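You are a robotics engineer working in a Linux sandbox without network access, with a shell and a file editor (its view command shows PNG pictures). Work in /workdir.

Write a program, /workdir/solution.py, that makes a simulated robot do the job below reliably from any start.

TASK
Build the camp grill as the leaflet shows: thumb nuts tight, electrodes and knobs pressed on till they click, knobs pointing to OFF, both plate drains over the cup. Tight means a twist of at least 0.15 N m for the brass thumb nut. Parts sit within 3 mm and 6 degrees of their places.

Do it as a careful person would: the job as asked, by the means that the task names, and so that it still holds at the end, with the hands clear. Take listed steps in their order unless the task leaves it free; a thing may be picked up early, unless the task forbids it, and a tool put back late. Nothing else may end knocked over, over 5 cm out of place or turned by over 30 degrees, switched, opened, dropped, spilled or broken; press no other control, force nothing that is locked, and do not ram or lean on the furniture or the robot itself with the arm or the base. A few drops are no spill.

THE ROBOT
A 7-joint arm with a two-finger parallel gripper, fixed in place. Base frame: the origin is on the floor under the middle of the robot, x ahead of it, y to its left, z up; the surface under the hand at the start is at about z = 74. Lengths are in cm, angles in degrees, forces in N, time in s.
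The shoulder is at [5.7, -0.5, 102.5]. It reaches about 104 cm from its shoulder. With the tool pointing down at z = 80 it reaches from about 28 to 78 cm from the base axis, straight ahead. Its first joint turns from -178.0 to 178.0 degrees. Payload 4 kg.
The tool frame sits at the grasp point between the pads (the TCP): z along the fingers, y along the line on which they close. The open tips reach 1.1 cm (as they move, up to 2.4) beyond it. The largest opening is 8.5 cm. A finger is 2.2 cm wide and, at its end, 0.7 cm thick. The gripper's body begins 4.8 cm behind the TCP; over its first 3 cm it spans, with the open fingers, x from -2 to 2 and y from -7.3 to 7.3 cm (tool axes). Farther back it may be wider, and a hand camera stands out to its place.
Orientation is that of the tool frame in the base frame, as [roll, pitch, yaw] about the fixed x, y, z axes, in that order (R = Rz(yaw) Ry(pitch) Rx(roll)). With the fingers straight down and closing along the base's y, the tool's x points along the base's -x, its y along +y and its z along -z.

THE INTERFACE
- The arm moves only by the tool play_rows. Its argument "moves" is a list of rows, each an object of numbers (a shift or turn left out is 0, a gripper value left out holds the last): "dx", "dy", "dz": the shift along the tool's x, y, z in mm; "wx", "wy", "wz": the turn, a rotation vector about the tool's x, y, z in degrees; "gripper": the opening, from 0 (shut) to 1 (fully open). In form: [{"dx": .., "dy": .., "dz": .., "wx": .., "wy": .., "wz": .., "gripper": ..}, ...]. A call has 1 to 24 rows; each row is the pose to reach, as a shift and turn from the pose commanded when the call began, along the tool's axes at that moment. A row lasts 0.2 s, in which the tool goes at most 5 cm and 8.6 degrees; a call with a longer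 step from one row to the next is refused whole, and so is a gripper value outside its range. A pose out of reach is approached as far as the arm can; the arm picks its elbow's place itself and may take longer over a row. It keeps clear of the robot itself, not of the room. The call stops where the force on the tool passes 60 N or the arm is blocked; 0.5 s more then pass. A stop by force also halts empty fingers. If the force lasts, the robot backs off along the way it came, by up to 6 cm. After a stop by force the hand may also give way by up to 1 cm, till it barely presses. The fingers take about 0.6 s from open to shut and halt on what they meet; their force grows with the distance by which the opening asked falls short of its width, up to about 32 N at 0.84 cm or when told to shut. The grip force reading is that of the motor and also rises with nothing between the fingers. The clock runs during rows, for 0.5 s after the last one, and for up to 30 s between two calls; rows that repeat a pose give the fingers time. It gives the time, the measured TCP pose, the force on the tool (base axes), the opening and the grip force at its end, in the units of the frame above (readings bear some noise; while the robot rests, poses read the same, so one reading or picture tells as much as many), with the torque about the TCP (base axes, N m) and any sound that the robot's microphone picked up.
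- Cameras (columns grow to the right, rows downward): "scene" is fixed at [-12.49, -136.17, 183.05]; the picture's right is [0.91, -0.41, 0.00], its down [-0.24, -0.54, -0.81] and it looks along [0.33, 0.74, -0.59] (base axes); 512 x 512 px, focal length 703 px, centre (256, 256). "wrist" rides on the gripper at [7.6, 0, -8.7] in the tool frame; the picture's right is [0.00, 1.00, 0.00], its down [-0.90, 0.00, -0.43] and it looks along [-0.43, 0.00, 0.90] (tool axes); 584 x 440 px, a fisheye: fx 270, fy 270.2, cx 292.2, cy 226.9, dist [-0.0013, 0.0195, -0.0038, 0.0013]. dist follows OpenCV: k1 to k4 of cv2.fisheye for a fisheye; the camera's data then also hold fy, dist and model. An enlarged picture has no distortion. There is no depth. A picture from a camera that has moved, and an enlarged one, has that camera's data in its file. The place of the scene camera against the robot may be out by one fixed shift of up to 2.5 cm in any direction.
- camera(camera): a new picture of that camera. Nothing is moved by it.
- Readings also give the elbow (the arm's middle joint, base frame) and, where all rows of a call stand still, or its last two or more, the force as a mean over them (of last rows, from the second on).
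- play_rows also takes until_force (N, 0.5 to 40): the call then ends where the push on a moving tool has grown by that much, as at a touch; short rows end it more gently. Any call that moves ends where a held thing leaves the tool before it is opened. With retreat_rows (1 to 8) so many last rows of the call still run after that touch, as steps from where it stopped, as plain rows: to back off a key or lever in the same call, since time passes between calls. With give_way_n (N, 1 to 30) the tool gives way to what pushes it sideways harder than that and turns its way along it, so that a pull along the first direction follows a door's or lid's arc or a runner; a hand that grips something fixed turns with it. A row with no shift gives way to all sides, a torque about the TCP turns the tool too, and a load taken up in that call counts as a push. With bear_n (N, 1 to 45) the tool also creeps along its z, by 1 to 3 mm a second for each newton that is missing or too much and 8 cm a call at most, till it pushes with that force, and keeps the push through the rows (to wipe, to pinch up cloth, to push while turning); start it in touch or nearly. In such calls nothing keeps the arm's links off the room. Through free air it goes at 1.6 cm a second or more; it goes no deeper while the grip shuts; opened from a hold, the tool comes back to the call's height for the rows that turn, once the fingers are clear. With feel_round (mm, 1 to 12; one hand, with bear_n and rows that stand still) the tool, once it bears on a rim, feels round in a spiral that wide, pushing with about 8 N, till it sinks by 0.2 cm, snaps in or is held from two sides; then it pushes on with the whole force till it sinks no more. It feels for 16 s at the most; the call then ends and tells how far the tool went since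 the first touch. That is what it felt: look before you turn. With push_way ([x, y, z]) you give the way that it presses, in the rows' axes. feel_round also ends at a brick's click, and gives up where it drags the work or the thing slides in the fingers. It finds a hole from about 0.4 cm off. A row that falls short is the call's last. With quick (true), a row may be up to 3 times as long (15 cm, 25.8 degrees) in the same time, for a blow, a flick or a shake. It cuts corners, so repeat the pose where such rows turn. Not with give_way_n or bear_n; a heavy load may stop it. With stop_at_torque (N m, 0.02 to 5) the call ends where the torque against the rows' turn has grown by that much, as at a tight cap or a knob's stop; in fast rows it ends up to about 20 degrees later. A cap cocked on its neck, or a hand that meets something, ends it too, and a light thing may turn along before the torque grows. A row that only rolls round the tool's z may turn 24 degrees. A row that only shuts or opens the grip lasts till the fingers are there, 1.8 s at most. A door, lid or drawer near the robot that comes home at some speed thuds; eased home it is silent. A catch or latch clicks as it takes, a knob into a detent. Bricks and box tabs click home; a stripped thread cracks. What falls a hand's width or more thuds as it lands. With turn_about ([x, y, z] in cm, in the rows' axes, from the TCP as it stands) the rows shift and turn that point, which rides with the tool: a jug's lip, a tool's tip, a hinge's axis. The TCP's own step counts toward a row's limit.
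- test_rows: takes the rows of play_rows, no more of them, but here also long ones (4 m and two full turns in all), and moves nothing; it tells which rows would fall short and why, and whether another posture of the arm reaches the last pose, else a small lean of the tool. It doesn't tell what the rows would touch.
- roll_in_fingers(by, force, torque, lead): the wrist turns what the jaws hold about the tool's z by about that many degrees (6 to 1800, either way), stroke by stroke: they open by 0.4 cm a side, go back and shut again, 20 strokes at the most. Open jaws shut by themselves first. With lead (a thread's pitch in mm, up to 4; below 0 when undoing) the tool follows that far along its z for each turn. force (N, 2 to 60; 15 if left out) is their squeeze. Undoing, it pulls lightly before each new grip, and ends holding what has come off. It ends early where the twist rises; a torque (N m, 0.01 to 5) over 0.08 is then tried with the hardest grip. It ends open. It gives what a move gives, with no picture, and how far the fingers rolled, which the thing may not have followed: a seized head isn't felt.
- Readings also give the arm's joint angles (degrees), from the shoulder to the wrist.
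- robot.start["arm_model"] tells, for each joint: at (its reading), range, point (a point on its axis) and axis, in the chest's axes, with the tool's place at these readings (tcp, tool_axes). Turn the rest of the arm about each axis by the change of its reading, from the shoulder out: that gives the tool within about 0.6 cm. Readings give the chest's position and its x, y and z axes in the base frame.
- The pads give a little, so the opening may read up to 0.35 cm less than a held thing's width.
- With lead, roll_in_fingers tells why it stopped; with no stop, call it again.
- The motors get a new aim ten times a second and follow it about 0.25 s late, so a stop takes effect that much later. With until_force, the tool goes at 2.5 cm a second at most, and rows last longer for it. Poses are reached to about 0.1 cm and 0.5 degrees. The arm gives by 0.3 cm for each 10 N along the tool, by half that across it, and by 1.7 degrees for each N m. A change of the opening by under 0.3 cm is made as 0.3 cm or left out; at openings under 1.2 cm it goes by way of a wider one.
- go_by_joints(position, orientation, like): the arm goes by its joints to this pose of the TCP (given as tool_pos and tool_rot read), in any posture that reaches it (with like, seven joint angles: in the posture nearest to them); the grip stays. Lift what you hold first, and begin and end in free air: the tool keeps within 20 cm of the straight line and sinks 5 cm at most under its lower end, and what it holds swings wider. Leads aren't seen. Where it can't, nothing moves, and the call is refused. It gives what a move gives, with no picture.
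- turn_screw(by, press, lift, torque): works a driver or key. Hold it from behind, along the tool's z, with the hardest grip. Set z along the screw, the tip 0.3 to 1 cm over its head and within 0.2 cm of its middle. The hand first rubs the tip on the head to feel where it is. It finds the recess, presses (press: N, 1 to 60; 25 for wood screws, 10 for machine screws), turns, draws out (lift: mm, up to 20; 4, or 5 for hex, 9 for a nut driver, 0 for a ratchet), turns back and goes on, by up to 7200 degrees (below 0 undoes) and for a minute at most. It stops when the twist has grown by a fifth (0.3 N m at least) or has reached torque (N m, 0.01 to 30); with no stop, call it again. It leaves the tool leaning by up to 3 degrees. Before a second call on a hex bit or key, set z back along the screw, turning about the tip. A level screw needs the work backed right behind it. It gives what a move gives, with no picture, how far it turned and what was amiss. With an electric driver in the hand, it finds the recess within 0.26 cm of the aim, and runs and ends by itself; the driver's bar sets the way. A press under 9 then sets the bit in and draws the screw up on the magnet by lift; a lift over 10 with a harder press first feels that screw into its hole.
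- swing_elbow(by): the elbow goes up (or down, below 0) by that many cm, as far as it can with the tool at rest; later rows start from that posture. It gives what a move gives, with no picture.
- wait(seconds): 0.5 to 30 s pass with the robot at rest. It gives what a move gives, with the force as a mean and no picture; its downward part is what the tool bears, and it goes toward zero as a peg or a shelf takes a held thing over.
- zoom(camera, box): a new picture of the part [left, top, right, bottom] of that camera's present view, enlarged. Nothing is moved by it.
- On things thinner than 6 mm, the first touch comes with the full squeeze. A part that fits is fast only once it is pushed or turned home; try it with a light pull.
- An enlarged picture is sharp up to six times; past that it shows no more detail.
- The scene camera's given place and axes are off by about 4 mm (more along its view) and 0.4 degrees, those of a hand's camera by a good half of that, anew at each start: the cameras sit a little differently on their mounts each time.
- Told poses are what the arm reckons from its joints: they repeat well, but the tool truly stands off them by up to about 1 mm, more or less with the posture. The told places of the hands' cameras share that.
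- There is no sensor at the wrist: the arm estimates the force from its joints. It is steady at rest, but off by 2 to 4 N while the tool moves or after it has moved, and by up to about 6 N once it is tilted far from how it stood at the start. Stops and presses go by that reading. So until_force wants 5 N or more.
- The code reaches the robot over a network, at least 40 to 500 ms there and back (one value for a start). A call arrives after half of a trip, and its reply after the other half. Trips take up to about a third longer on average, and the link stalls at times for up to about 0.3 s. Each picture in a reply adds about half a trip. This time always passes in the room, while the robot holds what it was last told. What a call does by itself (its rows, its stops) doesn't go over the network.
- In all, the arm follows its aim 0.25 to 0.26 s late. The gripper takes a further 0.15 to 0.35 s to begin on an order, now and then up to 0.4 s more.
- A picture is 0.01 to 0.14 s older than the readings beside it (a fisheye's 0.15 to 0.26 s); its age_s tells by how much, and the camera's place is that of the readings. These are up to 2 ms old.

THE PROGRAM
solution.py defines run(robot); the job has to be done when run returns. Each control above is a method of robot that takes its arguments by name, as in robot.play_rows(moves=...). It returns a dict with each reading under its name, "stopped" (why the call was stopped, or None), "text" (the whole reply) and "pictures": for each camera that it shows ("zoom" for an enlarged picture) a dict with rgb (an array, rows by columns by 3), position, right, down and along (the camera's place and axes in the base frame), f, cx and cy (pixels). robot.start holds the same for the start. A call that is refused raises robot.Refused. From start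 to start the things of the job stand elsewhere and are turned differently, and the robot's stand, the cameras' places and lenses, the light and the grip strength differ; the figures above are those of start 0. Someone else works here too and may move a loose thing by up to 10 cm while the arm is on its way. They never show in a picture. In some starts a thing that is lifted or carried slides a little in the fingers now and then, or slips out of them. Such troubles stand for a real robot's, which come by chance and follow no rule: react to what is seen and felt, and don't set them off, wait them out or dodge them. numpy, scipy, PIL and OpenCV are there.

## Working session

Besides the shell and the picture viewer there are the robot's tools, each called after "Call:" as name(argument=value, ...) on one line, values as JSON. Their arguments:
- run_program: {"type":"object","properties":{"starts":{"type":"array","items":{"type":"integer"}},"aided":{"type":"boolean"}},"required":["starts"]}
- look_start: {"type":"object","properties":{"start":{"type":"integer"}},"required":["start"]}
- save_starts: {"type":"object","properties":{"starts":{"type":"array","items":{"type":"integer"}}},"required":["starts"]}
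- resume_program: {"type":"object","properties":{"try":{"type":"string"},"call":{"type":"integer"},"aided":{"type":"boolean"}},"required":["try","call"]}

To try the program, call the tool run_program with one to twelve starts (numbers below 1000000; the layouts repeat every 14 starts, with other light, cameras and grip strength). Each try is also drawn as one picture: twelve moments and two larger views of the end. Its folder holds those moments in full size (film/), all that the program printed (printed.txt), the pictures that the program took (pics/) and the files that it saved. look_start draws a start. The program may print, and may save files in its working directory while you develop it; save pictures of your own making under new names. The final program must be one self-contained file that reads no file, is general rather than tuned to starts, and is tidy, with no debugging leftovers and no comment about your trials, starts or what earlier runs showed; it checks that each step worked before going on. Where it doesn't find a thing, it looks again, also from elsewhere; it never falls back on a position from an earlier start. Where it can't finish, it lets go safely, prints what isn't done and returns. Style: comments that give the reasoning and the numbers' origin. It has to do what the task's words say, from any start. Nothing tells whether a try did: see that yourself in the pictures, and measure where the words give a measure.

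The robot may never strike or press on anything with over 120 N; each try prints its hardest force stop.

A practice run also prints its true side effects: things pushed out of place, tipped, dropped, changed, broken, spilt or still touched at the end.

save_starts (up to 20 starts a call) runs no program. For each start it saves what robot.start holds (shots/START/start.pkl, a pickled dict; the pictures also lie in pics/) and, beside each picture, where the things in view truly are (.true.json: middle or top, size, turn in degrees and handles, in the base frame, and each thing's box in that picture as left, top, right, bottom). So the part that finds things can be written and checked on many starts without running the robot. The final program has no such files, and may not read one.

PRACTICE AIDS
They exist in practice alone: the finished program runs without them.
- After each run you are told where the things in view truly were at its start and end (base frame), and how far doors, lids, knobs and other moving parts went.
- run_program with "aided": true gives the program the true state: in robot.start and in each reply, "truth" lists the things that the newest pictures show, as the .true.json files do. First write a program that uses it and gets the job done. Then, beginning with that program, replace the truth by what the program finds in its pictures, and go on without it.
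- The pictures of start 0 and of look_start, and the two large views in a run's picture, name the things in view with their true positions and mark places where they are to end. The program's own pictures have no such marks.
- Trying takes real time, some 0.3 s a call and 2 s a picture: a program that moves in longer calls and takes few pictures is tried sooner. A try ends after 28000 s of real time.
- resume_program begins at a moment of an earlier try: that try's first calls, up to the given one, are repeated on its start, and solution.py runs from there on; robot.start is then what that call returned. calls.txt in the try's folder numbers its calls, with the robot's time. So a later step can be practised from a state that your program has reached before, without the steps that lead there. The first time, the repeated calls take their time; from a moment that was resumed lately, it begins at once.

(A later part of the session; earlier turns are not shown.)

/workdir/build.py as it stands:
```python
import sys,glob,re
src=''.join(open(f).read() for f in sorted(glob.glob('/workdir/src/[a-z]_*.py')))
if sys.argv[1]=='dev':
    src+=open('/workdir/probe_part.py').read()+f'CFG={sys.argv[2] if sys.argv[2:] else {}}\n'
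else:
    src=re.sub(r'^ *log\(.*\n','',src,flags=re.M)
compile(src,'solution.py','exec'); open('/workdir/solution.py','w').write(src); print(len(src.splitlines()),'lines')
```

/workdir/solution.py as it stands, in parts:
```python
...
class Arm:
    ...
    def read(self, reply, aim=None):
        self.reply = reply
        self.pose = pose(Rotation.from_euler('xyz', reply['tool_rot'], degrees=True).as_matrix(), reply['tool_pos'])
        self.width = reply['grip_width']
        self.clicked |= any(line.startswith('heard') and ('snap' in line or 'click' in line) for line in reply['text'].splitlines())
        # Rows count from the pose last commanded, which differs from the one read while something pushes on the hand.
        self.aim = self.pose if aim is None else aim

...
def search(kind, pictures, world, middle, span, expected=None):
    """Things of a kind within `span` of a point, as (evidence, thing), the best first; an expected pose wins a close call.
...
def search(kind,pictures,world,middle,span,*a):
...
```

```bash
cd /workdir && sed -n 1,330p src/i_job.py
```

```text
# ---------------------------------------------------------------- getting about, and looking

def calibrate(shape, T, pictures):
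    """Finds the wrist camera's error on its mount, along with the pose of a shape seen with the hand turned several ways."""
    freedom = np.diag([0.3, 0.3, 0.3, 0, 0, 1])[[0, 1, 2, 5]]
    spread = np.r_[np.ones(4), [0.2] * 3, [0.2] * 3]  # the mount is off by some 3 mm and 0.25 degrees in all
    mount, so_far = np.eye(4), np.zeros(10)
    for width in (6, 4, 2.5, 1.6, 1.3, 1.3):
        pivot = apply(T, shape.middle)
        found = [Edges(shape, T, picture, 0.5, 1500) for picture in pictures]
        jacobians = [np.c_[e.motion(pivot) @ freedom.T, -e.motion(e.picture.eye) @ in_axes(e.picture.pose, np.eye(6)).T] for e in found]
        step = settle(found, jacobians, spread, 0 * spread, so_far, (width, width, 0.8 * width, 0.8 * width))
        so_far += step
        T, mount = moved(T, step[:4] @ freedom, pivot), mount @ moved(np.eye(4), step[4:], np.zeros(3))
        for picture in pictures:
            picture.mount = mount
    return T, mount


def around(points, margin):
    """The corners of an upright box round these points."""
    points = np.reshape(points, (-1, 3))
    return np.array(list(itertools.product(*zip(points.min(0) - margin, points.max(0) + margin))))


TABLE = 74.0  # the table's height as told, used until it is measured
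WHOLE_TABLE = (-40, -100), (120, 110)
# What a part may be mistaken for from afar: itself with its ends swapped, or a burner on the table for one in its cradle.
DOUBLES = {'electrode': [turned(np.eye(4), rot(EY, 180), 0.9 * EZ)], 'knob': [flat_pose(0, 0, 0, 180)],
           'burner': [pose(rot(EX, 4 * s), 0.58 * s * EZ) for s in (-1, 1)],
           **{kind: [flat_pose(0, 1.23, 0, 180)] for kind in ('flat plate', 'ribbed plate')}}


class Scout:
    """Moves the hand about the table, with or without a load, and keeps the picture of the world up to date."""

    def __init__(self, robot):
        self.arm = Arm(robot)
        self.model = self.arm.model
        self.mishaps = Trouble, robot.Refused, ValueError  # the last comes from fits to pictures that show too little
        self.world = None
        self.held = self.in_hand = None  # the part in the fingers, and its pose in the tool's frame

    def load(self):
        return np.zeros((0, 3)) if self.held is None else apply(self.in_hand, thing_cloud(self.held.kind))

    def hover(self, T, opening, least=HOVER):
        """The pose over T at which the hand and its load are 1.5 cm clear of all that is below."""
        points = np.r_[WRIST_CLOUD, finger_cloud(round(opening, 1)), self.load()]
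        return shifted(T, EZ * max(least, min(14, 1.6 - self.world.relief(self.held).above(apply(T, points), 1.6))))

    def in_reach(self, T):
        """T itself, or else the nearest pose at its height that the arm can take."""
        outward = towards(heading(T[:3, 3] - self.model.column))
        poses = [shifted(T, by * outward) for by in sorted(range(-12, 7), key=abs)]
        return next((other for other in poses if self.model.ease(other) > 0), T)

    def travel(self, T, opening=None):
        path = route(self.model, self.world.relief(self.held), self.arm.pose, self.in_reach(T), max(self.arm.width, opening or 0), self.load())
        self.arm.follow(path, 1.0 if self.held is None else 0.5, opening)
        self.arm.raise_elbow()

    def rise(self, least):
        """Straight up till the hand is clear, as far as the arm reaches."""
        poses = [between(self.arm.pose, self.hover(self.arm.pose, self.arm.width, least), t) for t in np.linspace(1, 0, 15)]
        self.arm.go(next((T for T in poses if self.model.ease(T) > -5), poses[-1]), 0.4, strict=False)

    def swing(self, polar):
        """A move by the joints, high over all that stands on the table; a wide one is split, as it has to stay near a straight line."""
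        here = self.model.polar(self.arm.pose)
        for v in np.linspace(here, polar, int(abs(polar[0] - here[0]) / 70) + 2)[1:]:
            for further in (0, 7, 14):  # with the elbow further ahead there is more room round the robot's own stand
                try:
                    self.arm.reset(self.model.from_polar(v + (0, further, 0, 0, 0, 0)))
                    break
                except self.arm.robot.Refused:
                    log('refused', v, further, sys.exc_info()[1])
                    continue

    def stand_by(self):
        """To a high pose with the elbow well ahead; with the elbow over the shoulder, rows of poses can wind the first joint to its stop."""
        self.swing([self.model.polar(self.arm.pose)[0], 48, TABLE + 30, 0, 0, 0])

    def locate(self, thing, T, pictures, freedom, pivot=None):
        """Fits a thing to fresh pictures, minding that the hand and the things near it hide some of it."""
        if self.held:
            self.held.pose = self.arm.pose @ self.in_hand
        others = [(other.shape, other.pose, 0.03) for other in self.world.things
                  if other not in thing.parts and np.linalg.norm((other.middle - T[:3, 3])[:2]) < 15 + other.shape.radius]
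        for picture in pictures:
            picture.blockers[1:] = others
        return fit(thing.shape, T, pictures, freedom, pivot)

    def locate_widening(self, thing, T, pictures, freedoms, pivot=None, good=0.45):
        """Tries the wider of two freedoms only where the narrow one fits poorly; in a good fit half or more of the edges show."""
        narrow = self.locate(thing, T, pictures, freedoms[0], pivot)
        wide = self.locate(thing, T, pictures, freedoms[1], pivot) if narrow[1] < good else narrow
        return wide if wide[1] > narrow[1] + 0.05 else narrow

    def pictures_of(self, thing):
        """A close picture from where the hand is. A guard is edge on from there, so a second one is taken from its side."""
        pictures = [self.arm.look(around(thing.corners, 1.5 if 'plate' in thing.kind else 0.8))]
        if 'guard' in thing.kind:
            side = thing.pose[:3, 1] * np.sign(thing.pose[:2, 1] @ (self.model.column - thing.middle)[:2])
            self.travel(self.hover(shifted(self.arm.pose, 7 * side * [1, 1, 0]), self.arm.width, 0))
            pictures.append(self.arm.look(around(thing.corners, 0.8)))
        return pictures

    def sweep(self, middle):
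        """Eight pictures in a fan round this bearing, by turns of the near and of the far half of the table."""
        pictures = []
        for i, bearing in enumerate(np.linspace(-63, 63, 8) * (1 if self.model.polar(self.arm.pose)[0] < middle else -1)):
            self.swing([middle + bearing, *((38, TABLE + 33, 0, 0), (52, TABLE + 33, 0, -25))[i % 2], 0])
            pictures.append(self.arm.look())
        return pictures

    def survey(self):
        """Finds the box, calibrates the camera on it, and lists the kit."""
        arm, start = self.arm, self.arm.robot.start
        pictures = [Picture(data) for data in start['pictures'].values()]
        first = Overview(pictures, *WHOLE_TABLE, TABLE, wood_colour(pictures[:1])).candidates('box', 1)
        here = self.model.polar(arm.pose)
        middle = heading(first[0][1][:3, 3] - self.model.column) if first else here[0]
        self.swing([here[0], 42, TABLE + 36, 0, 0, 70 * np.sign(start['joint angles'][6])])
        pictures = []
        for bearing in (middle, middle + 27, middle - 27):
            pictures += self.sweep(bearing)
            wood = wood_colour(pictures)
            score, box = (recognise(Overview(pictures, *WHOLE_TABLE, TABLE, wood), 'box', 1) or [(0, None)])[0]
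            if score > LIKELY['box']:
                break
        else:
            raise Trouble('the fire box is not to be seen')
        box.pose = fit(box.shape, box.pose, best_views(pictures, box, 4), np.diag([0.4, 0.4, 0.8, 0, 0, 1])[[0, 1, 2, 5]])[0]
        self.calibrate(box)
        for picture in pictures:
            picture.mount = arm.mount
        overview = Overview(pictures, *WHOLE_TABLE, box.pose[2, 3], wood)
        self.world = World(box, wood, overview)
        self.world.take_stock(overview)
        self.stand_by()

    def calibrate(self, box):
        arm, middle, pictures = self.arm, apply(box.pose, (0, 0, 5)), []
        bearing = heading(middle - self.model.column)
        for turn, lean in ((-120, 0), (0, -25), (120, 0), (0, 0)):
            R = rot(EZ, bearing) @ rot(EY, lean) @ hand_down(turn)
            eye = middle - (36 if lean else 33) * R @ rot(EY, -12) @ EZ  # 12 degrees off the tool's axis is the middle of the free view
            self.swing(self.model.polar(pose(R, eye - R @ arm.camera[:3, 3])))
            pictures.append(arm.look(box.corners))
        box.pose = fit(box.shape, box.pose, pictures, on_table(0.3, 1))[0]
        box.pose, arm.mount = calibrate(box.shape, box.pose, pictures)
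        # The box, seen from afar, tells best how the camera is turned; the pads, close by and in a known place, where it sits.
        arm.grip(3.0)
        pads = pads_shape(arm.width)
        picture = arm.look(apply(arm.pose, pads.corners))
        picture.blockers = []
        T, shown = fit(pads, arm.pose, [picture], np.diag([0.2, 0.2, 0.2, 0, 0, 0])[:3], keep=lambda p: (p[:, 0] > 0.6) | (abs(p[:, 1]) < 1.75))
        if shown > 0.3:
            error = (inv(arm.pose) @ T)[:3, 3]
            arm.mount, box.pose = shifted(arm.mount, -error @ arm.camera[:3, :3]), shifted(box.pose, error[2] * EZ)
        log('mount', arm.mount[:3, 3], rotvec(arm.mount), 'paderr', (inv(arm.pose) @ T)[:3, 3], shown, 'box', box.pose[:3, 3], heading(box.pose[:3, 0]))

    def views(self, point, span):
        """Three pictures of all within `span` of a point: from over it and from either side, and the closer the smaller the span."""
        bearing, reach = self.model.polar(pose(hand_down(0), point))[:2]
        radius, pictures = np.clip(reach - 7, 28, 62), []
        for side in (-1, 0, 1):
            T = self.model.from_polar([bearing + side * np.degrees((4 + 0.4 * span) / (radius + 7)), radius, point[2] + 5 + 0.9 * span, 0,
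                                       -np.clip(1.2 * (reach - radius), 0, 40), 0])
            self.travel(self.hover(T, FULL_OPENING, 0), FULL_OPENING)
            pictures.append(self.arm.look(np.concatenate([circle(*point[:2], point[2] + z, span) for z in (-1, 2)])))
        return pictures

    def examine(self, thing, span=1.5):
        """Finds how a part lies that may lie any way, from three close pictures, which it returns; if it is not there, it is struck off."""
        world = self.world
        pictures = self.views(thing.middle, thing.shape.radius + span)
        world.lose(thing)
        evidence, seen = (search(thing.kind, pictures, world, thing.middle, span, thing.pose) or [(0, thing)])[0]
        log('examine', thing.kind, evidence, seen.middle, seen.middle - thing.middle, 'tilt', angle(seen.pose[:3, 2], EZ))
        # A part scores 0.3 or more, even half hidden, and clutter about 0.1; where a look or a grab came to nothing, more is asked.
        if evidence < 0.2 + 0.06 * world.doubt(seen):
            world.misses.append(thing.middle)
            raise Trouble(f'the {thing.kind} is not where it was')
        thing.pose = steadied(seen)
        world.things.append(thing)
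        return pictures

    def look_round(self, kind, point):
        """The likeliest few places of a part within about 15 cm of a point."""
        point, likely = np.r_[point[:2], self.world.level + 1], []
        for evidence, thing in search(kind, self.views(point, 17), self.world, point, 15):
            log('wide', kind, point[:2], evidence, thing.middle)
            if evidence > 0.09 + 0.15 * self.world.doubt(thing) and all(np.linalg.norm(thing.middle - other.middle) > 2 for other in likely):
                likely.append(thing)
        return likely[:3]

    def look_over(self, kind, aside):
        """Takes stock of the whole table again, from other places than before; returns what is new of a kind."""
        world, known = self.world, self.world.all(kind)
        self.travel(self.model.from_polar([self.model.polar(self.arm.pose)[0], 46, TABLE + 33, 0, 0, 0]), FULL_OPENING)
        pictures = self.sweep(heading(world.box.middle - self.model.column) + aside)
        self.stand_by()
        world.take_stock(Overview(pictures, *WHOLE_TABLE, world.level, world.wood))
        new = [thing for thing in world.all(kind) if thing not in known]
        world.things = [thing for thing in world.things if thing not in new]
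        return new

    def muster(self, kind):
        """Hunts while a part of this kind is missing: patch by patch, ever further from where it was lost, and twice over the whole table."""
        world = self.world
        patches = [world.lost.get(kind, world.box.middle)]
        distances = np.linalg.norm((world.bare - patches[0])[:, :2], axis=1)
        for i in np.argsort(distances) if world.lacks(kind) else ():
            if np.linalg.norm((patches - world.bare[i])[:, :2], axis=1).min() > min(24, 10 + distances[i] / 4):
                patches.append(world.bare[i])
        looks = [(self.look_round, patch) for patch in patches]
        first = int(kind in world.lost)
        for look, where in looks[:first] + [(self.look_over, 9)] + looks[first:8] + [(self.look_over, -9)] + looks[8:]:
            for thing in (self.attempt(look, kind, where) or []) if world.lacks(kind) else ():
                if world.lacks(kind):
                    thing.fallen, thing.mishaps = True, world.doubt(thing)
                    world.things.append(thing)
                    self.attempt(self.examine, thing)
        if world.lacks(kind):
            raise Trouble(f'a {kind} is not to be found')

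    def attempt(self, look, *arguments):
        """Takes a look that may come to nothing."""
        try:
            return look(*arguments)
        except self.mishaps:
            log('no luck', sys.exc_info()[1])
            return None

    def find_box(self):
        box = self.world.box
        pictures = self.views(box.middle, 22)
        for score, seen in recognise(Overview(pictures, box.middle - 32, box.middle + 32, self.world.level, self.world.wood), 'box', 1):
            log('box again', score, (seen.pose - box.pose)[:3, 3])
            if score > LIKELY['box']:
                self.world.shift(box, fit(self.world.assembly(box).shape, seen.pose, pictures, on_table(0.4, 2))[0])

    def inspect(self, thing):
        """Looks closely at a thing where it is thought to rest, and corrects its pose."""
        world, pictures = self.world, self.pictures_of(thing)
        freedom, starts = thing.freedom(0.35, 10 if thing.shape.radius < 3 else 2), [thing.pose]
        if thing.middle[2] < world.level + 1.8:
            doubles = [thing.pose @ T for T in DOUBLES.get(thing.kind, ())]
            starts += [T for T in doubles if 0.5 < apply(T, thing.shape.middle)[2] - world.level < 1.8]
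        elif thing.kind in PEGS:
            freedom = np.r_[freedom, [(0, 0, 0.2, 0, 0, 0)]]
        fits = [self.locate(thing, T, pictures, freedom) for T in starts]
        # A plate's outline is nearly the same both ways round, so its drain lip has to decide.
        signs = [signs_shown(Thing(thing.kind, T), coloured(pictures, world.wood)) if 'plate' in thing.kind else 1 for T, _ in fits]
        T, shown = fits[np.argmax(np.multiply(signs, [shown for _, shown in fits]))]
        log('fits', [shown for _, shown in fits], signs)
        log('inspect', thing.kind, (T - thing.pose)[:3, 3], rotvec(T @ inv(thing.pose)), shown)
        # A thing that has been found again in the same place is there, however faint its edges.
        if shown < (0.22 if world.doubt(thing) else 0.35):
            world.misses.append(thing.middle)
            raise Trouble(f'the {thing.kind} is not where it was')
        thing.pose = T
        # A full cradle hardly shows from afar; but a burner that lies high tells where it is, but for which of two notches.
        if thing.kind == 'burner' and 1.2 < thing.middle[2] - world.level < 1.8:
            world.things = [other for other in world.things if other.kind != 'cradle']
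            cradle = Thing('cradle', flat_pose(*T[:2, 3], world.level, heading(T[:3, 0])))
            fits = [self.locate(cradle, cradle.pose @ flat_pose(x, -1.66, 0), pictures, on_table(0.15, 0.5)) for x in (-2.5, 2.5)]
            log('cradle', [(T[:2, 3], shown) for T, shown in fits])
            cradle.pose = max(fits, key=lambda x: x[1])[0]
            world.things.append(cradle)

    def sight(self, base, local, picture):
        """Measures the box or the block round a place on it, with the arm as it stands now; returns where that place is."""
        place = base.pose @ local
        spreads = (0.15, 0.15, 0.05, 0, 0, 0.15 if base.kind == 'box' else 1.5), (0.7, 0.7, 0.05, 0, 0, 2.5)
        narrow, wide = (np.diag(x)[[0, 1, 2, 5]] for x in spreads)
        # With so many parallel edges, even a wrong fit may reach 0.55.
        T, shown = self.locate_widening(self.world.assembly(base), base.pose, [picture], [narrow, wide], place[:3, 3], 0.65)
        log('sight', (T @ local - place)[:3, 3], rotvec(inv(base.pose) @ T)[2], shown)
        if shown < 0.22:
            self.world.misses.append(base.middle)
            raise Trouble(f'the {base.kind} is not where it was')
        if not near(T @ local, place, 0.3, 1):  # more than the arm's own errors: it has been pushed
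            self.world.shift(base, T)
        # The parts have some play in the box, so the last word is with its own edges.
        return self.locate(base, T, [picture], 0.5 * narrow, place[:3, 3])[0] @ local


# ---------------------------------------------------------------- the job

# For each part: how far over its place it first meets the box, and the most by which it may stand proud once it is in.
# Nuts rest on their thread, and electrodes and knobs on their catch; each limit lies half way to the lowest wrong landing.
# A guard that has entered its clips may be askew in the fingers, and rights itself once it is let go.
SEATING = {'burner': (1.6, 0.35), 'nut': (1.2, 0.95), 'electrode': (1.3, 0.6), 'tent': (0.6, 0.3), 'knob': (1.4, 0.85), 'cup': (2.1, 0.6),
           'flat plate': (0.8, 0.4), 'ribbed plate': (0.8, 0.4), 'back guard': (2.0, 1.6), 'side guard': (2.0, 1.6)}
# The fits have about 1 mm of play a side, so aims 1.2 mm apart cannot all miss.
NUDGES = [(0, 0)] * 2 + [tuple(r * towards(a)[:2]) for r, turns in ((0.12, (90, 270, 0, 180)), (0.22, range(45, 405, 45))) for a in turns]
PEGS = ('nut', 'electrode', 'knob')
PITCH = 0.08  # of the studs' M5 thread
TRIES = 10
# How far a part may be turned in the fingers about the tool's axes (degrees): the pads fix two of the turns of most.
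TWIST = {'burner': (1, 3, 0.7), 'nut': (1, 3, 6), 'flat plate': (4, 2, 0.5), 'ribbed plate': (4, 2, 0.5),
         'back guard': (0.4, 0.7, 0.4), 'side guard': (0.4, 0.7, 0.4)}


class Job(Scout):
    def __init__(self, robot):
        super().__init__(robot)
        self.move = None  # the move under way
        self.target = None  # the part that it is for
        self.homes = {}  # where those of the wooden stands stood that have been moved
        self.sag = 0.0

    # ---- taking

    def close_on(self, thing, grasp, aside=np.zeros(3)):
        """Comes down round a thing, or else to one side of it and then in, and grips it."""
        arm, T = self.arm, thing.pose @ grasp.pose
        self.travel(self.hover(shifted(T, aside), FULL_OPENING, HOVER - aside[2]), grasp.gap)
        # A heavy plate needs the whole height of its wall in the grip: there the pads go on till they touch.
        deeper, way = 0.5 * ('plate' in thing.kind), unit(-aside) if aside.any() else -EZ
        short = arm.touch(shifted(T, aside)) if aside.any() else 0
        if short < 0.3:
            short = arm.touch(shifted(T, deeper * way)) - deeper
        log('down', short, (arm.pose - T)[:3, 3])
        if short > 0.3:
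```

```bash
cd /workdir && sed -n 331,720p src/i_job.py; cat src/z_run.py
```

```text
            raise Trouble(f'the fingers met something on their way to the {thing.kind}')
        missed_by = (inv(arm.pose) @ T)[:3, 3] * (1, 0, 1)
        arm.grip(0)
        log('width', arm.width, arm.reply['gripper_force'])
        if abs(arm.width - grasp.width) > min(0.2 + 0.1 * grasp.width, 0.45, 0.7 * grasp.width if arm.width < grasp.width else 1):
            self.world.misses += [thing.middle] * (arm.width < 0.1)
            raise Trouble(f'the fingers missed the {thing.kind}')
        arm.holding, self.held, self.in_hand, self.sag = arm.width, thing, shifted(inv(grasp.pose), missed_by), 0.0

    def take(self, thing, goal):
        """Picks a thing up for the first move toward its goal."""
        seen_from = None
        for _ in range(3):
            moves = plan(self.world, self.model, thing, goal)[1]
            if not moves:
                raise Trouble(f'the hand cannot get at the {thing.kind}')
            self.move, thing.pose = moves[0], moves[0].start
            T = thing.pose @ self.move.grasp.pose
            if seen_from is not None and near(T, seen_from, 2, 20):
                break
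            log('take', thing.kind, [GRASPS[thing.kind].index(m.grasp) for m in moves], self.model.polar(T), '->', self.model.polar(self.move.end @ self.move.grasp.pose))
            self.travel(self.hover(T, FULL_OPENING), FULL_OPENING)
            seen_from = T
            self.inspect(thing)
        self.close_on(thing, self.move.grasp)

    def draw(self, thing, path, opening, share):
        """Presses on a thing and draws it along, by about a share of the hand's way; then sees where it has got to."""
        arm = self.arm
        self.world.strokes.append((thing.middle, (path[-1] - path[0])[:3, 3]))
        self.travel(self.hover(path[0], opening, 4), opening)
        arm.touch(shifted(path[0], -EZ), 6, 0.3)
        start = arm.pose
        arm.drag(path)
        log('drawn', opening, self.model.polar(path[0]), (path[-1] - path[0])[:3, 3], rotvec(path[-1] @ inv(path[0])), 'got', (arm.pose - start)[:3, 3], rotvec(arm.pose @ inv(start)), brief(arm))
        thing.pose, thing.mishaps = between(thing.pose, arm.pose @ inv(start) @ thing.pose, share), thing.mishaps + 1
        by = (arm.pose - start)[:3, 3] * (1, 1, 0)
        far = np.linalg.norm(by)
        self.rise(4)
        pictures = self.examine(thing, 1.5 + (1.05 - share) * far)
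        # The wooden stands are light, so one that the thing lay on or against may have gone some of the way with it.
        for stand in self.world.loose(STANDS):
            if np.linalg.norm(stand.middle - thing.middle) < stand.shape.radius + thing.shape.radius + far:
                starts = [shifted(stand.pose, t * by) @ flat_pose(0, 0, 0, turn) for t in np.linspace(0, 1, int(far / 3) + 2) for turn in (0, -22, 22)]
                T, shown = max((self.locate(stand, T, pictures, on_table(1.0, 8)) for T in starts), key=lambda x: x[1])
                log('stand', stand.kind, (T - stand.pose)[:2, 3], rotvec(T @ inv(stand.pose))[2], shown)
                if shown > 0.45 and not near(T, stand.pose, 0.4, 3):
                    self.homes.setdefault(stand.kind, stand.pose)
                    self.world.shift(stand, T)

    def take_fallen(self, thing, goal):
        """Picks up a part that may lie any way; one that the hand cannot get round is first drawn into the open."""
        world = self.world
        self.examine(thing)
        for _ in range(9 if thing.kind in GUARDS else 4):
            moves = plan(world, self.model, thing, goal)[1] or righting(world, self.model, thing)
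            if moves:
                self.move, thing.pose = moves[0], moves[0].start
                T = thing.pose @ self.move.grasp.pose
                log('take fallen', thing.kind, type(self.move.grasp).__name__, self.move.grasp.width, self.model.polar(T), '->', self.model.polar(self.move.end @ self.move.grasp.pose), 'tilt', angle(self.move.end[:3, 2], EZ))
                return self.close_on(thing, self.move.grasp, -RUN_UP * T[:3, 2])
            towing = thing.kind in GUARDS and Towing(world, self.model, thing, goal)
            path = towing and towing.stretch()
            if path:
                self.draw(thing, path, FULL_OPENING, 1.0)
            else:
                self.draw(thing, shove(world, self.model, thing, towing), 0.0, 0.5)
        raise Trouble(f'the hand cannot get at the {thing.kind}')

    def lift(self):
        """Lifts the held part clear; returns False if it does not give to a light pull."""
        heavy = 'plate' in self.held.kind  # a plate weighs 5 N
        start = self.arm.aim
        if self.arm.touch(shifted(start, 1.5 * EZ), 14 if heavy else 8, 0.4) > 0.6:
            self.arm.touch(start)
            return False
        self.rise(1.5)
        if heavy:
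            self.weigh_up(self.arm.look(self.held_points()))
            self.rise(0)
        return True

    # ---- bringing

    def held_points(self):
        return apply(self.arm.pose @ self.in_hand, self.held.shape.corners)

    def weigh_up(self, picture, deeper=0.015):
        """Measures how the held part sits in the fingers: it may have slid along the pads, or turned between them."""
        thing, arm = self.held, self.arm
        pinch = np.array([0, 0, tip(arm.holding) - 0.8])
        if 'plate' in thing.kind:
            # A plate sags till its wall, 1.55 cm of which is in the grip, has wedged the pads apart.
            sag = np.degrees(max(0, arm.width - arm.holding) / 1.45)
            side = np.sign(apply(self.in_hand, thing.shape.middle)[1])
            self.in_hand, self.sag = turned(self.in_hand, rot(EX, side * (sag - self.sag)), pinch), sag
        # One picture tells depth only by size, to about 1 mm; the height at which the part was taken is better known.
        twist, lean = np.array(TWIST.get(thing.kind, (1, 3, 0.7))), np.hypot(*(self.move.start @ self.move.grasp.pose)[:2, 2])
        spreads = [0.2, 0.04, deeper + 0.1 * lean, *twist], [0.6, 0.08, 0.4, *3 * twist]
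        T, shown = self.locate_widening(thing, arm.pose @ self.in_hand, [picture], [in_axes(arm.pose, np.diag(x)) for x in spreads],
                                        apply(arm.pose, pinch), 0.75 if thing.kind in GUARDS else 0.45)
        log('in hand', apply(inv(arm.pose) @ T @ inv(self.in_hand), pinch) - pinch, rotvec(inv(arm.pose) @ T @ inv(self.in_hand)), shown, self.sag)
        if shown > 0.25:
            self.in_hand = inv(arm.pose) @ T

    def tool_for(self, place, above=0.0):
        return shifted(place @ inv(self.in_hand), above * EZ)

    def let_go(self, aside=np.zeros(3)):
        arm, thing = self.arm, self.held
        thing.pose, self.held = arm.pose @ self.in_hand, None
        arm.grip(arm.width + self.move.grasp.gap - self.move.grasp.width)
        if aside.any():
            arm.go(shifted(arm.pose, aside), 0.2)
        self.rise(4)

    def seat(self, place, base):
        """Lowers the held part into its place; where it lands on a rim, it measures again and tries a little to one side."""
        arm, kind = self.arm, self.held.kind
        (entry, proud), local = SEATING[kind], inv(base.pose) @ place
        # Right over its slot, a guard would hide the clips. It also comes in higher, as it may have slid down the 2 cm of the pads
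        # that hold it, which does not show edge on.
        outward = (kind in GUARDS) * (1.8 * EZ + 2.5 * place[:3, 1] * np.sign(place[:2, 1] @ (place[:2, 3] - base.middle[:2])))
        clear, beyond = entry + 0.5 + outward[2], 0.5 if base.kind == 'block' else 0.8
        for attempt, nudge in enumerate(NUDGES):
            arm.touch(shifted(self.tool_for(place, entry + 0.8), outward), 8)
            picture = arm.look(around(np.r_[self.held_points(), apply(place, self.held.shape.corners)], 1.5))
            self.weigh_up(picture, 0.1 if attempt else 0.015)
            place = self.sight(base, local, picture)
            aim = place @ flat_pose(*nudge, 0)
            arm.go(self.tool_for(aim, clear), 0.2)
            log('aim', nudge, (arm.pose - self.tool_for(aim))[:3, 3], rotvec(arm.pose @ inv(self.tool_for(aim))))
            arm.clicked = False
            height = arm.touch(self.tool_for(aim, -beyond), 5, 0.25) - beyond
            borne = arm.reply['stopped'] and height > 0.15 - beyond
            log('landed', height, (arm.pose - self.tool_for(aim))[:2, 3], brief(arm))
            # A small part is held right over its hole, so it stands the push with which the hand feels round for that.
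            if kind in PEGS and proud < height < entry + 0.35:
                arm.play([arm.aim] * 2, bear_n=9, feel_round=3, push_way=(-arm.aim[2, :3]).tolist())
                log('felt', (arm.pose - self.tool_for(aim))[:3, 3], brief(arm), arm.reply['text'].splitlines()[-1])
                off = (arm.pose - self.tool_for(aim))[:3, 3]
                height, aim = off[2], shifted(aim, off * (1, 1, 0))
                borne = np.linalg.norm(off[:2]) < 0.4  # further out than the spiral reaches, it has slid off the rim
            if height < proud and (borne or base.kind == 'block'):
                return aim
            arm.go(shifted(arm.aim, (clear - height) * EZ), 0.2)
        raise Trouble(f'the {kind} does not go into its place')

    def press_home(self):
        """Presses ever harder till the catch is heard; push fits take up to 30 N."""
        arm = self.arm
        for force in (10, 15, 21, 30):
            if not arm.clicked:
                start = arm.aim
                if not arm.push(shifted(start, -1.6 * EZ), force, 0.12):
                    arm.go(start, 0.1)
                log('press', force, brief(arm))
        return arm.clicked

    def screw_on(self):
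        """Runs the nut down in half turns till it is tight."""
        arm, nut = self.arm, self.held
        nut.pose, self.held = arm.pose @ self.in_hand, None
        centred = pose(hand_down(heading(arm.pose[:3, 0])), nut.pose[:3, 3] + (tip(2.1) + 0.95) * EZ)
        first = self.model.polar(centred)[5] - 90  # half turns from here lie in the middle of the last joint's range
        rolled = total = 0.0

        def roll(by, lead=0.0, **options):
            # Faster than 11 degrees a row, the last joint lags and the elbow swings out to make up for it.
            nonlocal rolled
            turns = np.linspace(0, by, int(abs(by) / 11) + 2)[1:]
            rows = [arm.aim @ flat_pose(0, 0, lead * turn / 360, turn) for turn in turns]
            goal = centred @ flat_pose(0, 0, PITCH * total / 360, rolled + by)
            stopped = arm.play(rows + [goal] * 2 * (lead == 0), **options)['stopped']
            rolled += by + wrap(heading((inv(goal) @ arm.pose)[:3, 0]))
            return stopped

        def resists():
            # The twist reading is too rough for 0.15 N m. But the lobes wedge the pads apart only from 0.25 N m on,
            # even in a weak grip, and that shows plainly in the opening.
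            widths = [arm.width]
            while len(widths) < 4 or (len(widths) < 9 and np.ptp(widths[-4:]) > 0.04):
                roll(8, PITCH)
                widths.append(arm.width)
                log('probe', brief(arm))
                if widths[-1] > min(widths) + 0.1:
                    return True
            return False

        while total < 3600:  # the thread has six turns
            arm.grip(3.2)
            roll(60 * round((first - rolled) / 60))  # back by whole lobes
            arm.grip(0)
            before = rolled
            stopped = roll(180, PITCH, stop_at_torque=0.25)
            log('stroke', total + rolled - before, brief(arm), arm.reply['joint angles'][2], (arm.pose - centred)[:3, 3])
            if (stopped or total > 1700) and resists():
                log('tight', total + rolled - before)
                arm.grip(3.2)
                self.rise(4)
                return True
            total += rolled - before
            nut.pose[2, 3] = arm.pose[2, 3] - tip(2.1) - 0.95
        raise Trouble('the nut does not get tight')

    def bring(self):
        """Carries the held part to the end of its move and sets it down there, still holding it."""
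        arm, (_, _, place, base) = self.arm, self.move
        self.travel(self.hover(self.tool_for(place), arm.width, 4))
        if base is None:
            arm.touch(self.tool_for(place, 1.2))
            self.weigh_up(arm.look(around(self.held_points(), 0.8)))
            arm.touch(self.tool_for(place, 1.0), 6, 0.1)
            arm.touch(self.tool_for(place, -0.15), 5, 0.25)
        else:
            self.move = self.move._replace(end=self.seat(place, base))

    def sits(self, thing, local):
        """Checks by eye that a part that was let go has stayed in its place."""
        self.travel(self.hover(self.arm.pose, FULL_OPENING, 0), FULL_OPENING)
        pictures = self.pictures_of(thing)
        goal = self.sight(self.world.box, local, pictures[-1])
        spread = np.diag([0.2, 0.2, 0.25, 3, 3, 2])
        T, shown = self.locate_widening(thing, goal, pictures, [spread, 3 * spread])
        thing.pose = self.world.box.pose @ local @ inv(goal) @ T
        log('check', thing.kind, (inv(goal) @ T)[:3, 3], rotvec(inv(goal) @ T), shown)
        if shown < 0.22:
            raise Trouble(f'the {thing.kind} has not stayed in its place')
        # The black sheets are seen less exactly; but a guard that misses a clip is 2 cm high at that end, and a plate on its foot 0.8 cm.
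        risen = (apply(T, thing.shape.corners) - apply(goal, thing.shape.corners))[:, 2]
        if thing.kind in GUARDS:
            return near(goal, T, 1.1, 7) and abs(risen.mean()) < 0.55
        return near(goal, T, 0.6, 4) and risen.max() < 0.62 if 'plate' in thing.kind else near(goal, T, 0.33, 5)

    def stands(self, guard, local):
        """The same check for a guard, which is also stood up if it has toppled across the 2 mm of play in its clips.

        Toppled, its middle is nearly 3 mm out. Jaws that stop just short of its faces bring its top back over its foot.
        """
        for _ in range(4):
            if not self.sits(guard, local):
                return False
            if angle(guard.pose[:3, 2], EZ) < 2.8:
                break
            end, lean = self.world.box.pose @ local, guard.pose[:3, 2] * (1, 1, 0)
            T = shifted(end @ self.move.grasp.pose, 7 * (EZ - end[:3, 2]) - 0.07 * unit(lean))
            self.travel(self.hover(T, FULL_OPENING, 4), 2.6)
            if self.arm.touch(T) < 0.3:
                self.arm.grip(0.45)
                log('stood', brief(self.arm))
                self.arm.grip(2.6)
            self.rise(4)
        return True

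    def fit_part(self, thing, place):
        """Brings a part to its place in the grill, in as many moves as that takes, and fastens it."""
        world = self.world
        for _ in range(8):
            goal = world.box.pose @ place
            (self.take_fallen if thing.fallen else self.take)(thing, goal)
            local = inv(world.box.pose) @ self.move.end
            # A part that is on its stud, socket or stem from an earlier try may be fast there already.
            fast = not self.lift()
            if not fast:
                self.bring()
            elif thing.kind not in PEGS or np.linalg.norm((thing.pose - goal)[:3, 3]) > 1.2:
                self.let_go()
                raise Trouble(f'the {thing.kind} is stuck')
            elif thing.kind == 'knob':  # it has left OFF, and its stem with it
                self.arm.go(self.tool_for(self.move.end), 0.1)
            end, base = self.move[2:]
            if base is world.box and thing.kind == 'nut':
                done = self.screw_on()
            else:
                done = fast or base is world.box and (thing.kind not in PEGS or self.press_home())
                self.let_go(-RUN_UP * self.arm.pose[:3, 2] * (thing.fallen and base is None))
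            thing.pose = shifted(end, (base.pose[2, 3] + BLOCK_TOP - end[2, 3]) * EZ) if base and base.kind == 'block' else end
            thing.fallen &= base is None
            if done and (thing.kind in ('nut', 'electrode') or (self.stands if thing.kind in GUARDS else self.sits)(thing, local)):
                thing.placed = True
                return
        raise Trouble(f'the {thing.kind} will not stay in its place')

    # ---- the wooden stands

    def slide(self, stand, move):
        """Drags a stand over the table, with the guards that may be in it."""
        self.move, stand.pose = move, move.start
        self.travel(self.hover(stand.pose @ move.grasp.pose, FULL_OPENING), FULL_OPENING)
        self.inspect(stand)
        start = stand.pose
        self.homes.setdefault(stand.kind, start)
        back = -0.8 * start[:3, 1] * (stand.kind == 'rack')  # the fingers come down short of the guard, which leans
        self.close_on(stand, move.grasp, back)
        short = self.arm.touch(self.tool_for(move.end, 0.15), 15)
        log('slid', short, brief(self.arm))
        self.let_go(back)
        end, stand.pose = stand.pose, start
        self.world.shift(stand, flat_pose(*end[:2, 3], self.world.level, heading(end[:3, 0])))
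        if short > 1.5:
            raise Trouble(f'the {stand.kind} met something on its way')

    def put_back(self, kind):
        """Returns a stand to within half of the 5 cm and 30 degrees by which a thing may be out of place."""
        stand = self.target = self.world.all(kind)[0]
        for _ in range(5):
            if any(near(stand.pose @ T, self.homes[kind], 2.5, 15) for T in HALF_TURNS):
                return
            self.slide(stand, way_home(self.world, self.model, stand, self.homes[kind]))
            self.inspect(stand)
        raise Trouble(f'the {kind} does not get back to its place')

    # ---- the steps, and what to do when one goes wrong

    def free_hand(self):
        """Returns a held part to where it was taken from, or else lowers it onto what is below; then backs off."""
        arm = self.arm
        if arm.holding and self.held:
            try:
                self.move = self.move._replace(end=self.move.start, base=None)
                self.lift()
                self.bring()
            except self.mishaps:
                if arm.holding:
                    arm.touch(shifted(arm.pose, (self.world.level - self.held_points()[:, 2].min()) * EZ))
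        if self.held and arm.holding:
            self.let_go()
        elif self.held:
            self.held.pose = arm.pose @ self.in_hand
            if self.held.kind in KIT:
                self.world.lose(self.held)
            self.held = None
        arm.grip(max(arm.width + 0.9, 2.2))
        self.rise(HOVER)
        if abs(arm.reply['joint angles'][2]) > 50 or self.model.ease(arm.pose) < 0:
            self.rise(TABLE + 30 - arm.pose[2, 3])
            self.stand_by()

    def persist(self, kinds, action, *arguments):
        """Carries out an action on parts of these kinds; after a mishap it frees the hand, looks again and starts afresh."""
        world = self.world
        for tries_left in reversed(range(TRIES)):
            for kind in kinds:
                self.muster(kind)
            self.target, doubt = None, world.doubt(world.box)
            try:
                return action(*arguments)
            except self.mishaps:
                log('TROUBLE', sys.exc_info()[1], brief(self.arm))
                if not tries_left:
                    raise
                self.attempt(self.free_hand)
                if self.target:
                    self.target.fallen, self.target.mishaps = True, self.target.mishaps + 1
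                if world.doubt(world.box) > doubt:
                    self.attempt(self.find_box)

    def fill_one(self, places):
        """Fits a part to one of these places, and strikes that off."""
        world = self.world
        pairs = pair_up(world, self.model, places)
        # A guard can only be drawn out straight up, so a rack beyond that reach is slid nearer.
        if any(cost >= 99 and thing in world.racked() for cost, thing, _ in pairs) and not any(thing.fallen for _, thing, _ in pairs):
            rack = world.all('rack')[0]
            self.slide(rack, nearer_place(world, self.model, rack, world.racked()))
            pairs = pair_up(world, self.model, places)

        def rank(pair):
            # A fallen part may be in the way. Else the easiest goes first and makes room for its neighbour; but only the first plate
            # has both side walls free, and the long guard and then the far one are best carried while no other is up in between.
            cost, thing, i = pair
            far = np.linalg.norm((world.box.pose @ places[i][1] - thing.pose)[:2, 3])
            order = -far if thing.kind in GUARDS else -cost if 'plate' in thing.kind else cost
            return not thing.fallen, cost >= 99, thing.kind != 'back guard', order

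        _, self.target, i = min(pairs, key=rank)
        self.fit_part(self.target, places[i][1])
        del places[i]


def run(robot):
    job, open_places = Job(robot), {step: list(places) for step, places in STEPS.items()}
    try:
        job.survey()
        for step, places in open_places.items():
            while places:
                job.persist(dict(places), job.fill_one, places)
            print('Done:', step)
        for kind in job.homes:
            job.persist((), job.put_back, kind)
        job.rise(12)
        print('The grill is built.')
    except Exception as trouble:  # whatever it is, the hand has to be made safe
        print(f'Stopped, as {trouble}. Not done:', '; '.join(step for step, places in open_places.items() if places) or 'stands put back')
        if job.world:
            job.attempt(job.free_hand)
```

```bash
cd /workdir && cat > lint.py <<'EOF'
import ast,sys,re,builtins,collections
src=open(sys.argv[1] if sys.argv[1:] else 'solution.py').read(); tree=ast.parse(src)
loads=collections.Counter(n.id for n in ast.walk(tree) if isinstance(n,ast.Name) and isinstance(n.ctx,ast.Load))
attrs=collections.Counter(n.attr for n in ast.walk(tree) if isinstance(n,ast.Attribute) and isinstance(n.ctx,ast.Load))
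top=set()
for n in tree.body:
    if isinstance(n,(ast.FunctionDef,ast.ClassDef)): top.add(n.name)
    elif isinstance(n,ast.Assign):
        top|={x.id for t in n.targets for x in ast.walk(t) if isinstance(x,ast.Name)}
    elif isinstance(n,(ast.Import,ast.ImportFrom)): top|={(a.asname or a.name) for a in n.names}
print('unused top',[t for t in top if not loads[t] and t!='run'])
for c in [n for n in tree.body if isinstance(n,ast.ClassDef)]:
    for m in c.body:
        if isinstance(m,ast.FunctionDef) and not m.name.startswith('__') and not attrs[m.name]: print('unused method',c.name,m.name)
        if isinstance(m,ast.Assign):
            for x in ast.walk(m.targets[0]):
                if isinstance(x,ast.Name) and not attrs[x.id]: print('unused class attr',c.name,x.id)
print('unread attrs',{n.attr for n in ast.walk(tree) if isinstance(n,ast.Attribute) and isinstance(n.ctx,ast.Store) and not attrs[n.attr]})
allstores=set()
for f in [n for n in ast.walk(tree) if isinstance(n,(ast.FunctionDef,ast.Lambda))]:
    st={x.id for x in ast.walk(f) if isinstance(x,ast.Name) and isinstance(x.ctx,ast.Store)}|{a.arg for a in f.args.args}
    ld={x.id for x in ast.walk(f) if isinstance(x,ast.Name) and isinstance(x.ctx,ast.Load)}
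    allstores|=st|{x.name for x in ast.walk(f) if isinstance(x,ast.FunctionDef)}|{a.arg for a in (f.args.vararg,f.args.kwarg) if a}
    u=[s for s in st-ld if s not in('_','self')]
    if u: print('unused local',getattr(f,'name','lambda'),f.lineno,u)
    sh=[s for s in st if s in top or hasattr(builtins,s)]
    if sh and isinstance(f,ast.FunctionDef): print('  shadows',f.name,sh)
allstores|={x.id for x in ast.walk(tree) if isinstance(x,ast.Name) and isinstance(x.ctx,ast.Store)}|{h.name for h in ast.walk(tree) if isinstance(h,ast.ExceptHandler)}
print('undefined',[n for n in loads if n not in top and n not in allstores and not hasattr(builtins,n)])
# default arguments never overridden
calls=collections.defaultdict(list)
for n in ast.walk(tree):
    if isinstance(n,ast.Call): calls[getattr(n.func,'id',getattr(n.func,'attr',None))].append(n)
for c in ast.walk(tree):
    for f in getattr(c,'body',[]) if isinstance(getattr(c,'body',0),list) else []:
        if isinstance(f,ast.FunctionDef):
            args=[a.arg for a in f.args.args if a.arg!='self']; name=c.name if f.name=='__init__' else f.name
            for i,a in enumerate(args):
                if i>=len(args)-len(f.args.defaults) and not any(len(k.args)>i or any(isinstance(x,ast.Starred) for x in k.args) or a in [w.arg for w in k.keywords] for k in calls[name]): print('default never overridden',name,a)
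L=src.splitlines(); print('max len',max(map(len,L)),'over 140:',sum(len(l)>140 for l in L),'over 150:',sum(len(l)>150 for l in L))
for i,l in enumerate(L,1):
    if re.search(r'\b(trial|runs?|starts?|earlier|practice|debug|TODO|truth|open\(|pickle)\b',l) and ('#' in l or '"""' in l): print(i,l.strip()[:170])
EOF
python3 build.py final && python3 lint.py; ls runs/049_start90; cat runs/049_start90/printed.txt | tail -3
```

```text
2574 lines
unused top ['PAD_HALF_WIDTH']
unread attrs set()
  shadows guard_shape ['across']
  shadows colours_of ['near']
  shadows __init__ ['around']
  shadows muster ['patch']
unused local lambda 1775 ['tool']
undefined []
default never overridden lathe drawn
max len 152 over 140: 38 over 150: 3
1246 """Finely spaced poses from start to goal: up, round the robot and down, as low and as direct as is clear.
1296 walls = [((-s * 7.4, 0.6, 1.9), 90, 0), ((s * 7.4, 0.6, 1.9), 90, 6)] + [((0, 9.35, 1.9), 0, 10)] * (s > 0)  # ribs run up to the back wall
1812 """What it costs to slide the guard through each of these places; all is allowed at some price, since it has to start where it lies."""
2442 # A part that is on its stud, socket or stem from an earlier try may be fast there already.
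2473 back = -0.8 * start[:3, 1] * (stand.kind == 'rack')  # the fingers come down short of the guard, which leans
2519 """Carries out an action on parts of these kinds; after a mishap it frees the hand, looks again and starts afresh."""
calls.txt
film
film.png
fits.pkl
log.txt
o0027_1_x.jpg
o0031_1_burner.jpg
o0031_2_burner.jpg
o0040_1_burner.jpg
o0040_2_box.jpg
o0040_3_box.jpg
o0040_4_box.jpg
o0047_1_box.jpg
o0047_2_box.jpg
o0047_3_box.jpg
o0047_4_burner.jpg
o0050_1_burner.jpg
o0050_2_burner.jpg
o0050_3_cradle.jpg
o0050_4_cradle.jpg
o0059_1_burner.jpg
o0059_2_x.jpg
o0059_3_x.jpg
o0059_4_box.jpg
o0066_1_x.jpg
o0066_2_x.jpg
o0066_3_box.jpg
o0066_4_burner.jpg
o0068_1_nut.jpg
o0076_1_nut.jpg
o0076_2_x.jpg
o0076_3_x.jpg
o0076_4_box.jpg
o0154_1_nut.jpg
o0163_1_nut.jpg
o0169_1_nut.jpg
o0177_1_nut.jpg
o0177_2_x.jpg
o0177_3_x.jpg
o0177_4_box.jpg
o0247_1_electrode.jpg
o0247_2_electrode.jpg
o0259_1_electrode.jpg
o0259_2_electrode.jpg
o0259_3_x.jpg
o0259_4_x.jpg
o0259_5_box.jpg
o0268_1_electrode.jpg
o0268_2_electrode.jpg
o0278_1_electrode.jpg
o0278_2_electrode.jpg
o0286_1_electrode.jpg
o0286_2_electrode.jpg
o0296_1_electrode.jpg
o0296_2_x.jpg
o0296_3_x.jpg
o0296_4_box.jpg
o0305_1_tent.jpg
o0313_1_tent.jpg
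o0313_2_x.jpg
o0313_3_x.jpg
o0313_4_box.jpg
o0320_1_x.jpg
o0320_2_x.jpg
o0320_3_box.jpg
o0320_4_tent.jpg
o0322_1_tent.jpg
o0331_1_tent.jpg
o0331_2_x.jpg
o0331_3_x.jpg
o0331_4_box.jpg
o0338_1_x.jpg
o0338_2_x.jpg
o0338_3_box.jpg
o0338_4_tent.jpg
o0340_1_knob.jpg
o0340_2_knob.jpg
o0349_1_knob.jpg
o0349_2_x.jpg
o0349_3_x.jpg
o0349_4_box.jpg
o0360_1_x.jpg
o0360_2_x.jpg
o0360_3_box.jpg
o0360_4_knob.jpg
o0364_1_knob.jpg
o0364_2_knob.jpg
o0376_1_knob.jpg
o0376_2_x.jpg
o0376_3_x.jpg
o0376_4_box.jpg
o0387_1_x.jpg
o0387_2_x.jpg
o0387_3_box.jpg
o0387_4_knob.jpg
o0389_1_cup.jpg
o0398_1_cup.jpg
o0398_2_x.jpg
o0398_3_x.jpg
o0398_4_box.jpg
o0404_1_cup.jpg
o0404_2_x.jpg
o0404_3_x.jpg
o0404_4_box.jpg
o0410_1_cup.jpg
o0410_2_x.jpg
o0410_3_x.jpg
o0410_4_box.jpg
o0416_1_cup.jpg
o0416_2_x.jpg
o0416_3_x.jpg
o0416_4_box.jpg
o0423_1_x.jpg
o0423_2_box.jpg
o0423_3_cup.jpg
o0425_1_flatplate.jpg
o0425_2_flatplate.jpg
o0432_1_flatplate.jpg
o0436_1_flatplate.jpg
o0436_2_x.jpg
o0436_3_box.jpg
o0443_1_x.jpg
o0443_2_x.jpg
o0443_3_box.jpg
o0443_4_flatplate.jpg
o0445_1_ribbedplate.jpg
o0445_2_ribbedplate.jpg
o0452_1_ribbedplate.jpg
o0457_1_ribbedplate.jpg
o0457_2_x.jpg
o0457_3_x.jpg
o0457_4_box.jpg
o0464_1_x.jpg
o0464_2_x.jpg
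o0464_3_box.jpg
o0464_4_ribbedplate.jpg
o0468_1_backguard.jpg
o0468_2_backguard.jpg
o0478_1_backguard.jpg
o0478_2_x.jpg
o0478_3_x.jpg
o0478_4_box.jpg
o0488_1_x.jpg
o0488_2_x.jpg
o0488_3_box.jpg
o0488_4_backguard.jpg
o0488_5_backguard.jpg
o0497_1_x.jpg
o0497_2_x.jpg
o0497_3_box.jpg
o0497_4_backguard.jpg
o0497_5_backguard.jpg
o0501_1_sideguard.jpg
o0501_2_sideguard.jpg
o0510_1_sideguard.jpg
o0510_2_sideguard.jpg
o0510_3_x.jpg
o0510_4_x.jpg
o0510_5_box.jpg
o0519_1_x.jpg
o0519_2_x.jpg
o0519_3_box.jpg
o0519_4_sideguard.jpg
o0519_5_sideguard.jpg
o0523_1_sideguard.jpg
o0523_2_sideguard.jpg
o0531_1_sideguard.jpg
o0531_2_sideguard.jpg
o0531_3_x.jpg
o0531_4_x.jpg
o0531_5_box.jpg
o0540_1_x.jpg
o0540_2_x.jpg
o0540_3_box.jpg
o0540_4_sideguard.jpg
o0540_5_sideguard.jpg
pics
printed.txt
replies.txt
solution.py
The grill is built.
calls 541 real 1372 cpu 94
```

```bash
cd /workdir && cat f.sh; W=150 ./f.sh 049_start92 440 505; echo; W=150 ./f.sh 049_start90 389 423
```

```text
#!/bin/bash
grep -v "found\|fits\|  fine\|wide\|truth\| aim \|sight\|in hand\|probe\|stroke\|down \|width" runs/$1/log.txt | awk -F'[][]' -v a=${2:-0} -v b=${3:-9999} '$2>=a && $2<=b' | sed 's/ t [0-9.]* z .*Tz.*w [0-9.]*//; s/(0.00 0.00 0.00)/0/g' | cut -c1-${W:-150}
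[440] check ribbed plate (-0.04 0.04 0.05) (0.12 0.24 0.03) 0.64
[440] take back guard (0) (41.55 62.22 83.05 0.00 0.00 -41.37) -> (-1.45 55.96 86.45 0.00 0.00 89.64)
[444] inspect back guard (-0.04 -0.21 0.01) (-3.16 -0.01 -0.22) 0.73
[457] landed 2.20 (0.00 0.00)  S
[463] landed 2.17 (0.05 0.02)  S
[469] landed 2.13 (0.02 -0.02)  S
[475] landed 2.19 (-0.01 0.02)  S
[481] landed 2.24 (0.01 0.04)  S
[487] landed 2.19 (0.01 0.02)  S
[494] landed 0.21 (-0.02 -0.06)  S
[500] check back guard (0.10 0.74 -0.06) (1.03 0.11 -0.09) 0.83
[500] take side guard (0) (46.05 67.05 83.05 0.00 0.00 -45.86) -> (-20.51 48.99 86.45 0.00 0.00 18.71)
[504] inspect side guard (-0.06 -0.27 0.01) (-3.14 -0.01 -0.27) 0.65

[389] inspect cup (-0.02 0.17 0.00) (0.00 0.00 1.69) 0.59
[401] landed 1.17 (0.09 -0.01)  S
[407] landed 1.12 (0.09 0.00)  S
[413] landed 1.10 (0.03 -0.04)  S
[419] landed -0.04 (0.03 0.00)  S
[423] check cup (-0.00 -0.06 -0.05) (-0.18 0.00 0.22) 0.69
[423] take flat plate (25) (17.14 65.09 77.51 0.00 0.00 70.26) -> (1.22 53.72 84.21 0.00 0.00 89.21)
```

```bash
cd /workdir && W=150 ./f.sh 049_start97 470 515;  W=150 ./f.sh 049_start97 560 610
```

```text
[473] check ribbed plate (-0.04 0.05 0.08) (-0.15 -0.04 -0.14) 0.62
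[473] take flat plate (5) (53.63 62.11 77.51 0.00 0.00 -13.20) -> (31.65 66.72 84.21 0.00 0.00 101.62)
[475] inspect flat plate (-0.02 -0.00 0.00) (0.00 0.00 0.04) 0.74
[490] landed 0.43 (0.10 0.06)  S
[496] landed 0.50 (0.07 0.04)  S
[502] landed 0.57 (0.02 0.02)  S
[508] landed 0.56 (0.04 -0.02)  S
[514] landed 0.60 (0.06 -0.02)  S
[562] landed 0.60 (0.06 -0.00)  S
[568] landed 0.59 (0.07 0.02)  S
[569] TROUBLE the flat plate does not go into its place  
[590] examine flat plate 1.46 (38.47 56.09 75.28) (-0.06 0.13 -0.54) tilt 0.24
[590] take fallen flat plate Grasp 0.35 (53.66 62.19 77.44 0.24 0.01 -13.11) -> (31.65 66.72 84.21 0.00 0.00 101.62) tilt 0.00
[606] landed 0.01 (0.01 0.04)  S
[610] check flat plate (-0.02 -0.04 0.09) (-0.23 1.04 -0.01) 0.69
[610] take back guard (0) (77.88 64.46 83.00 0.00 0.00 -42.82) -> (18.65 55.27 86.40 0.00 0.00 24.61)
```

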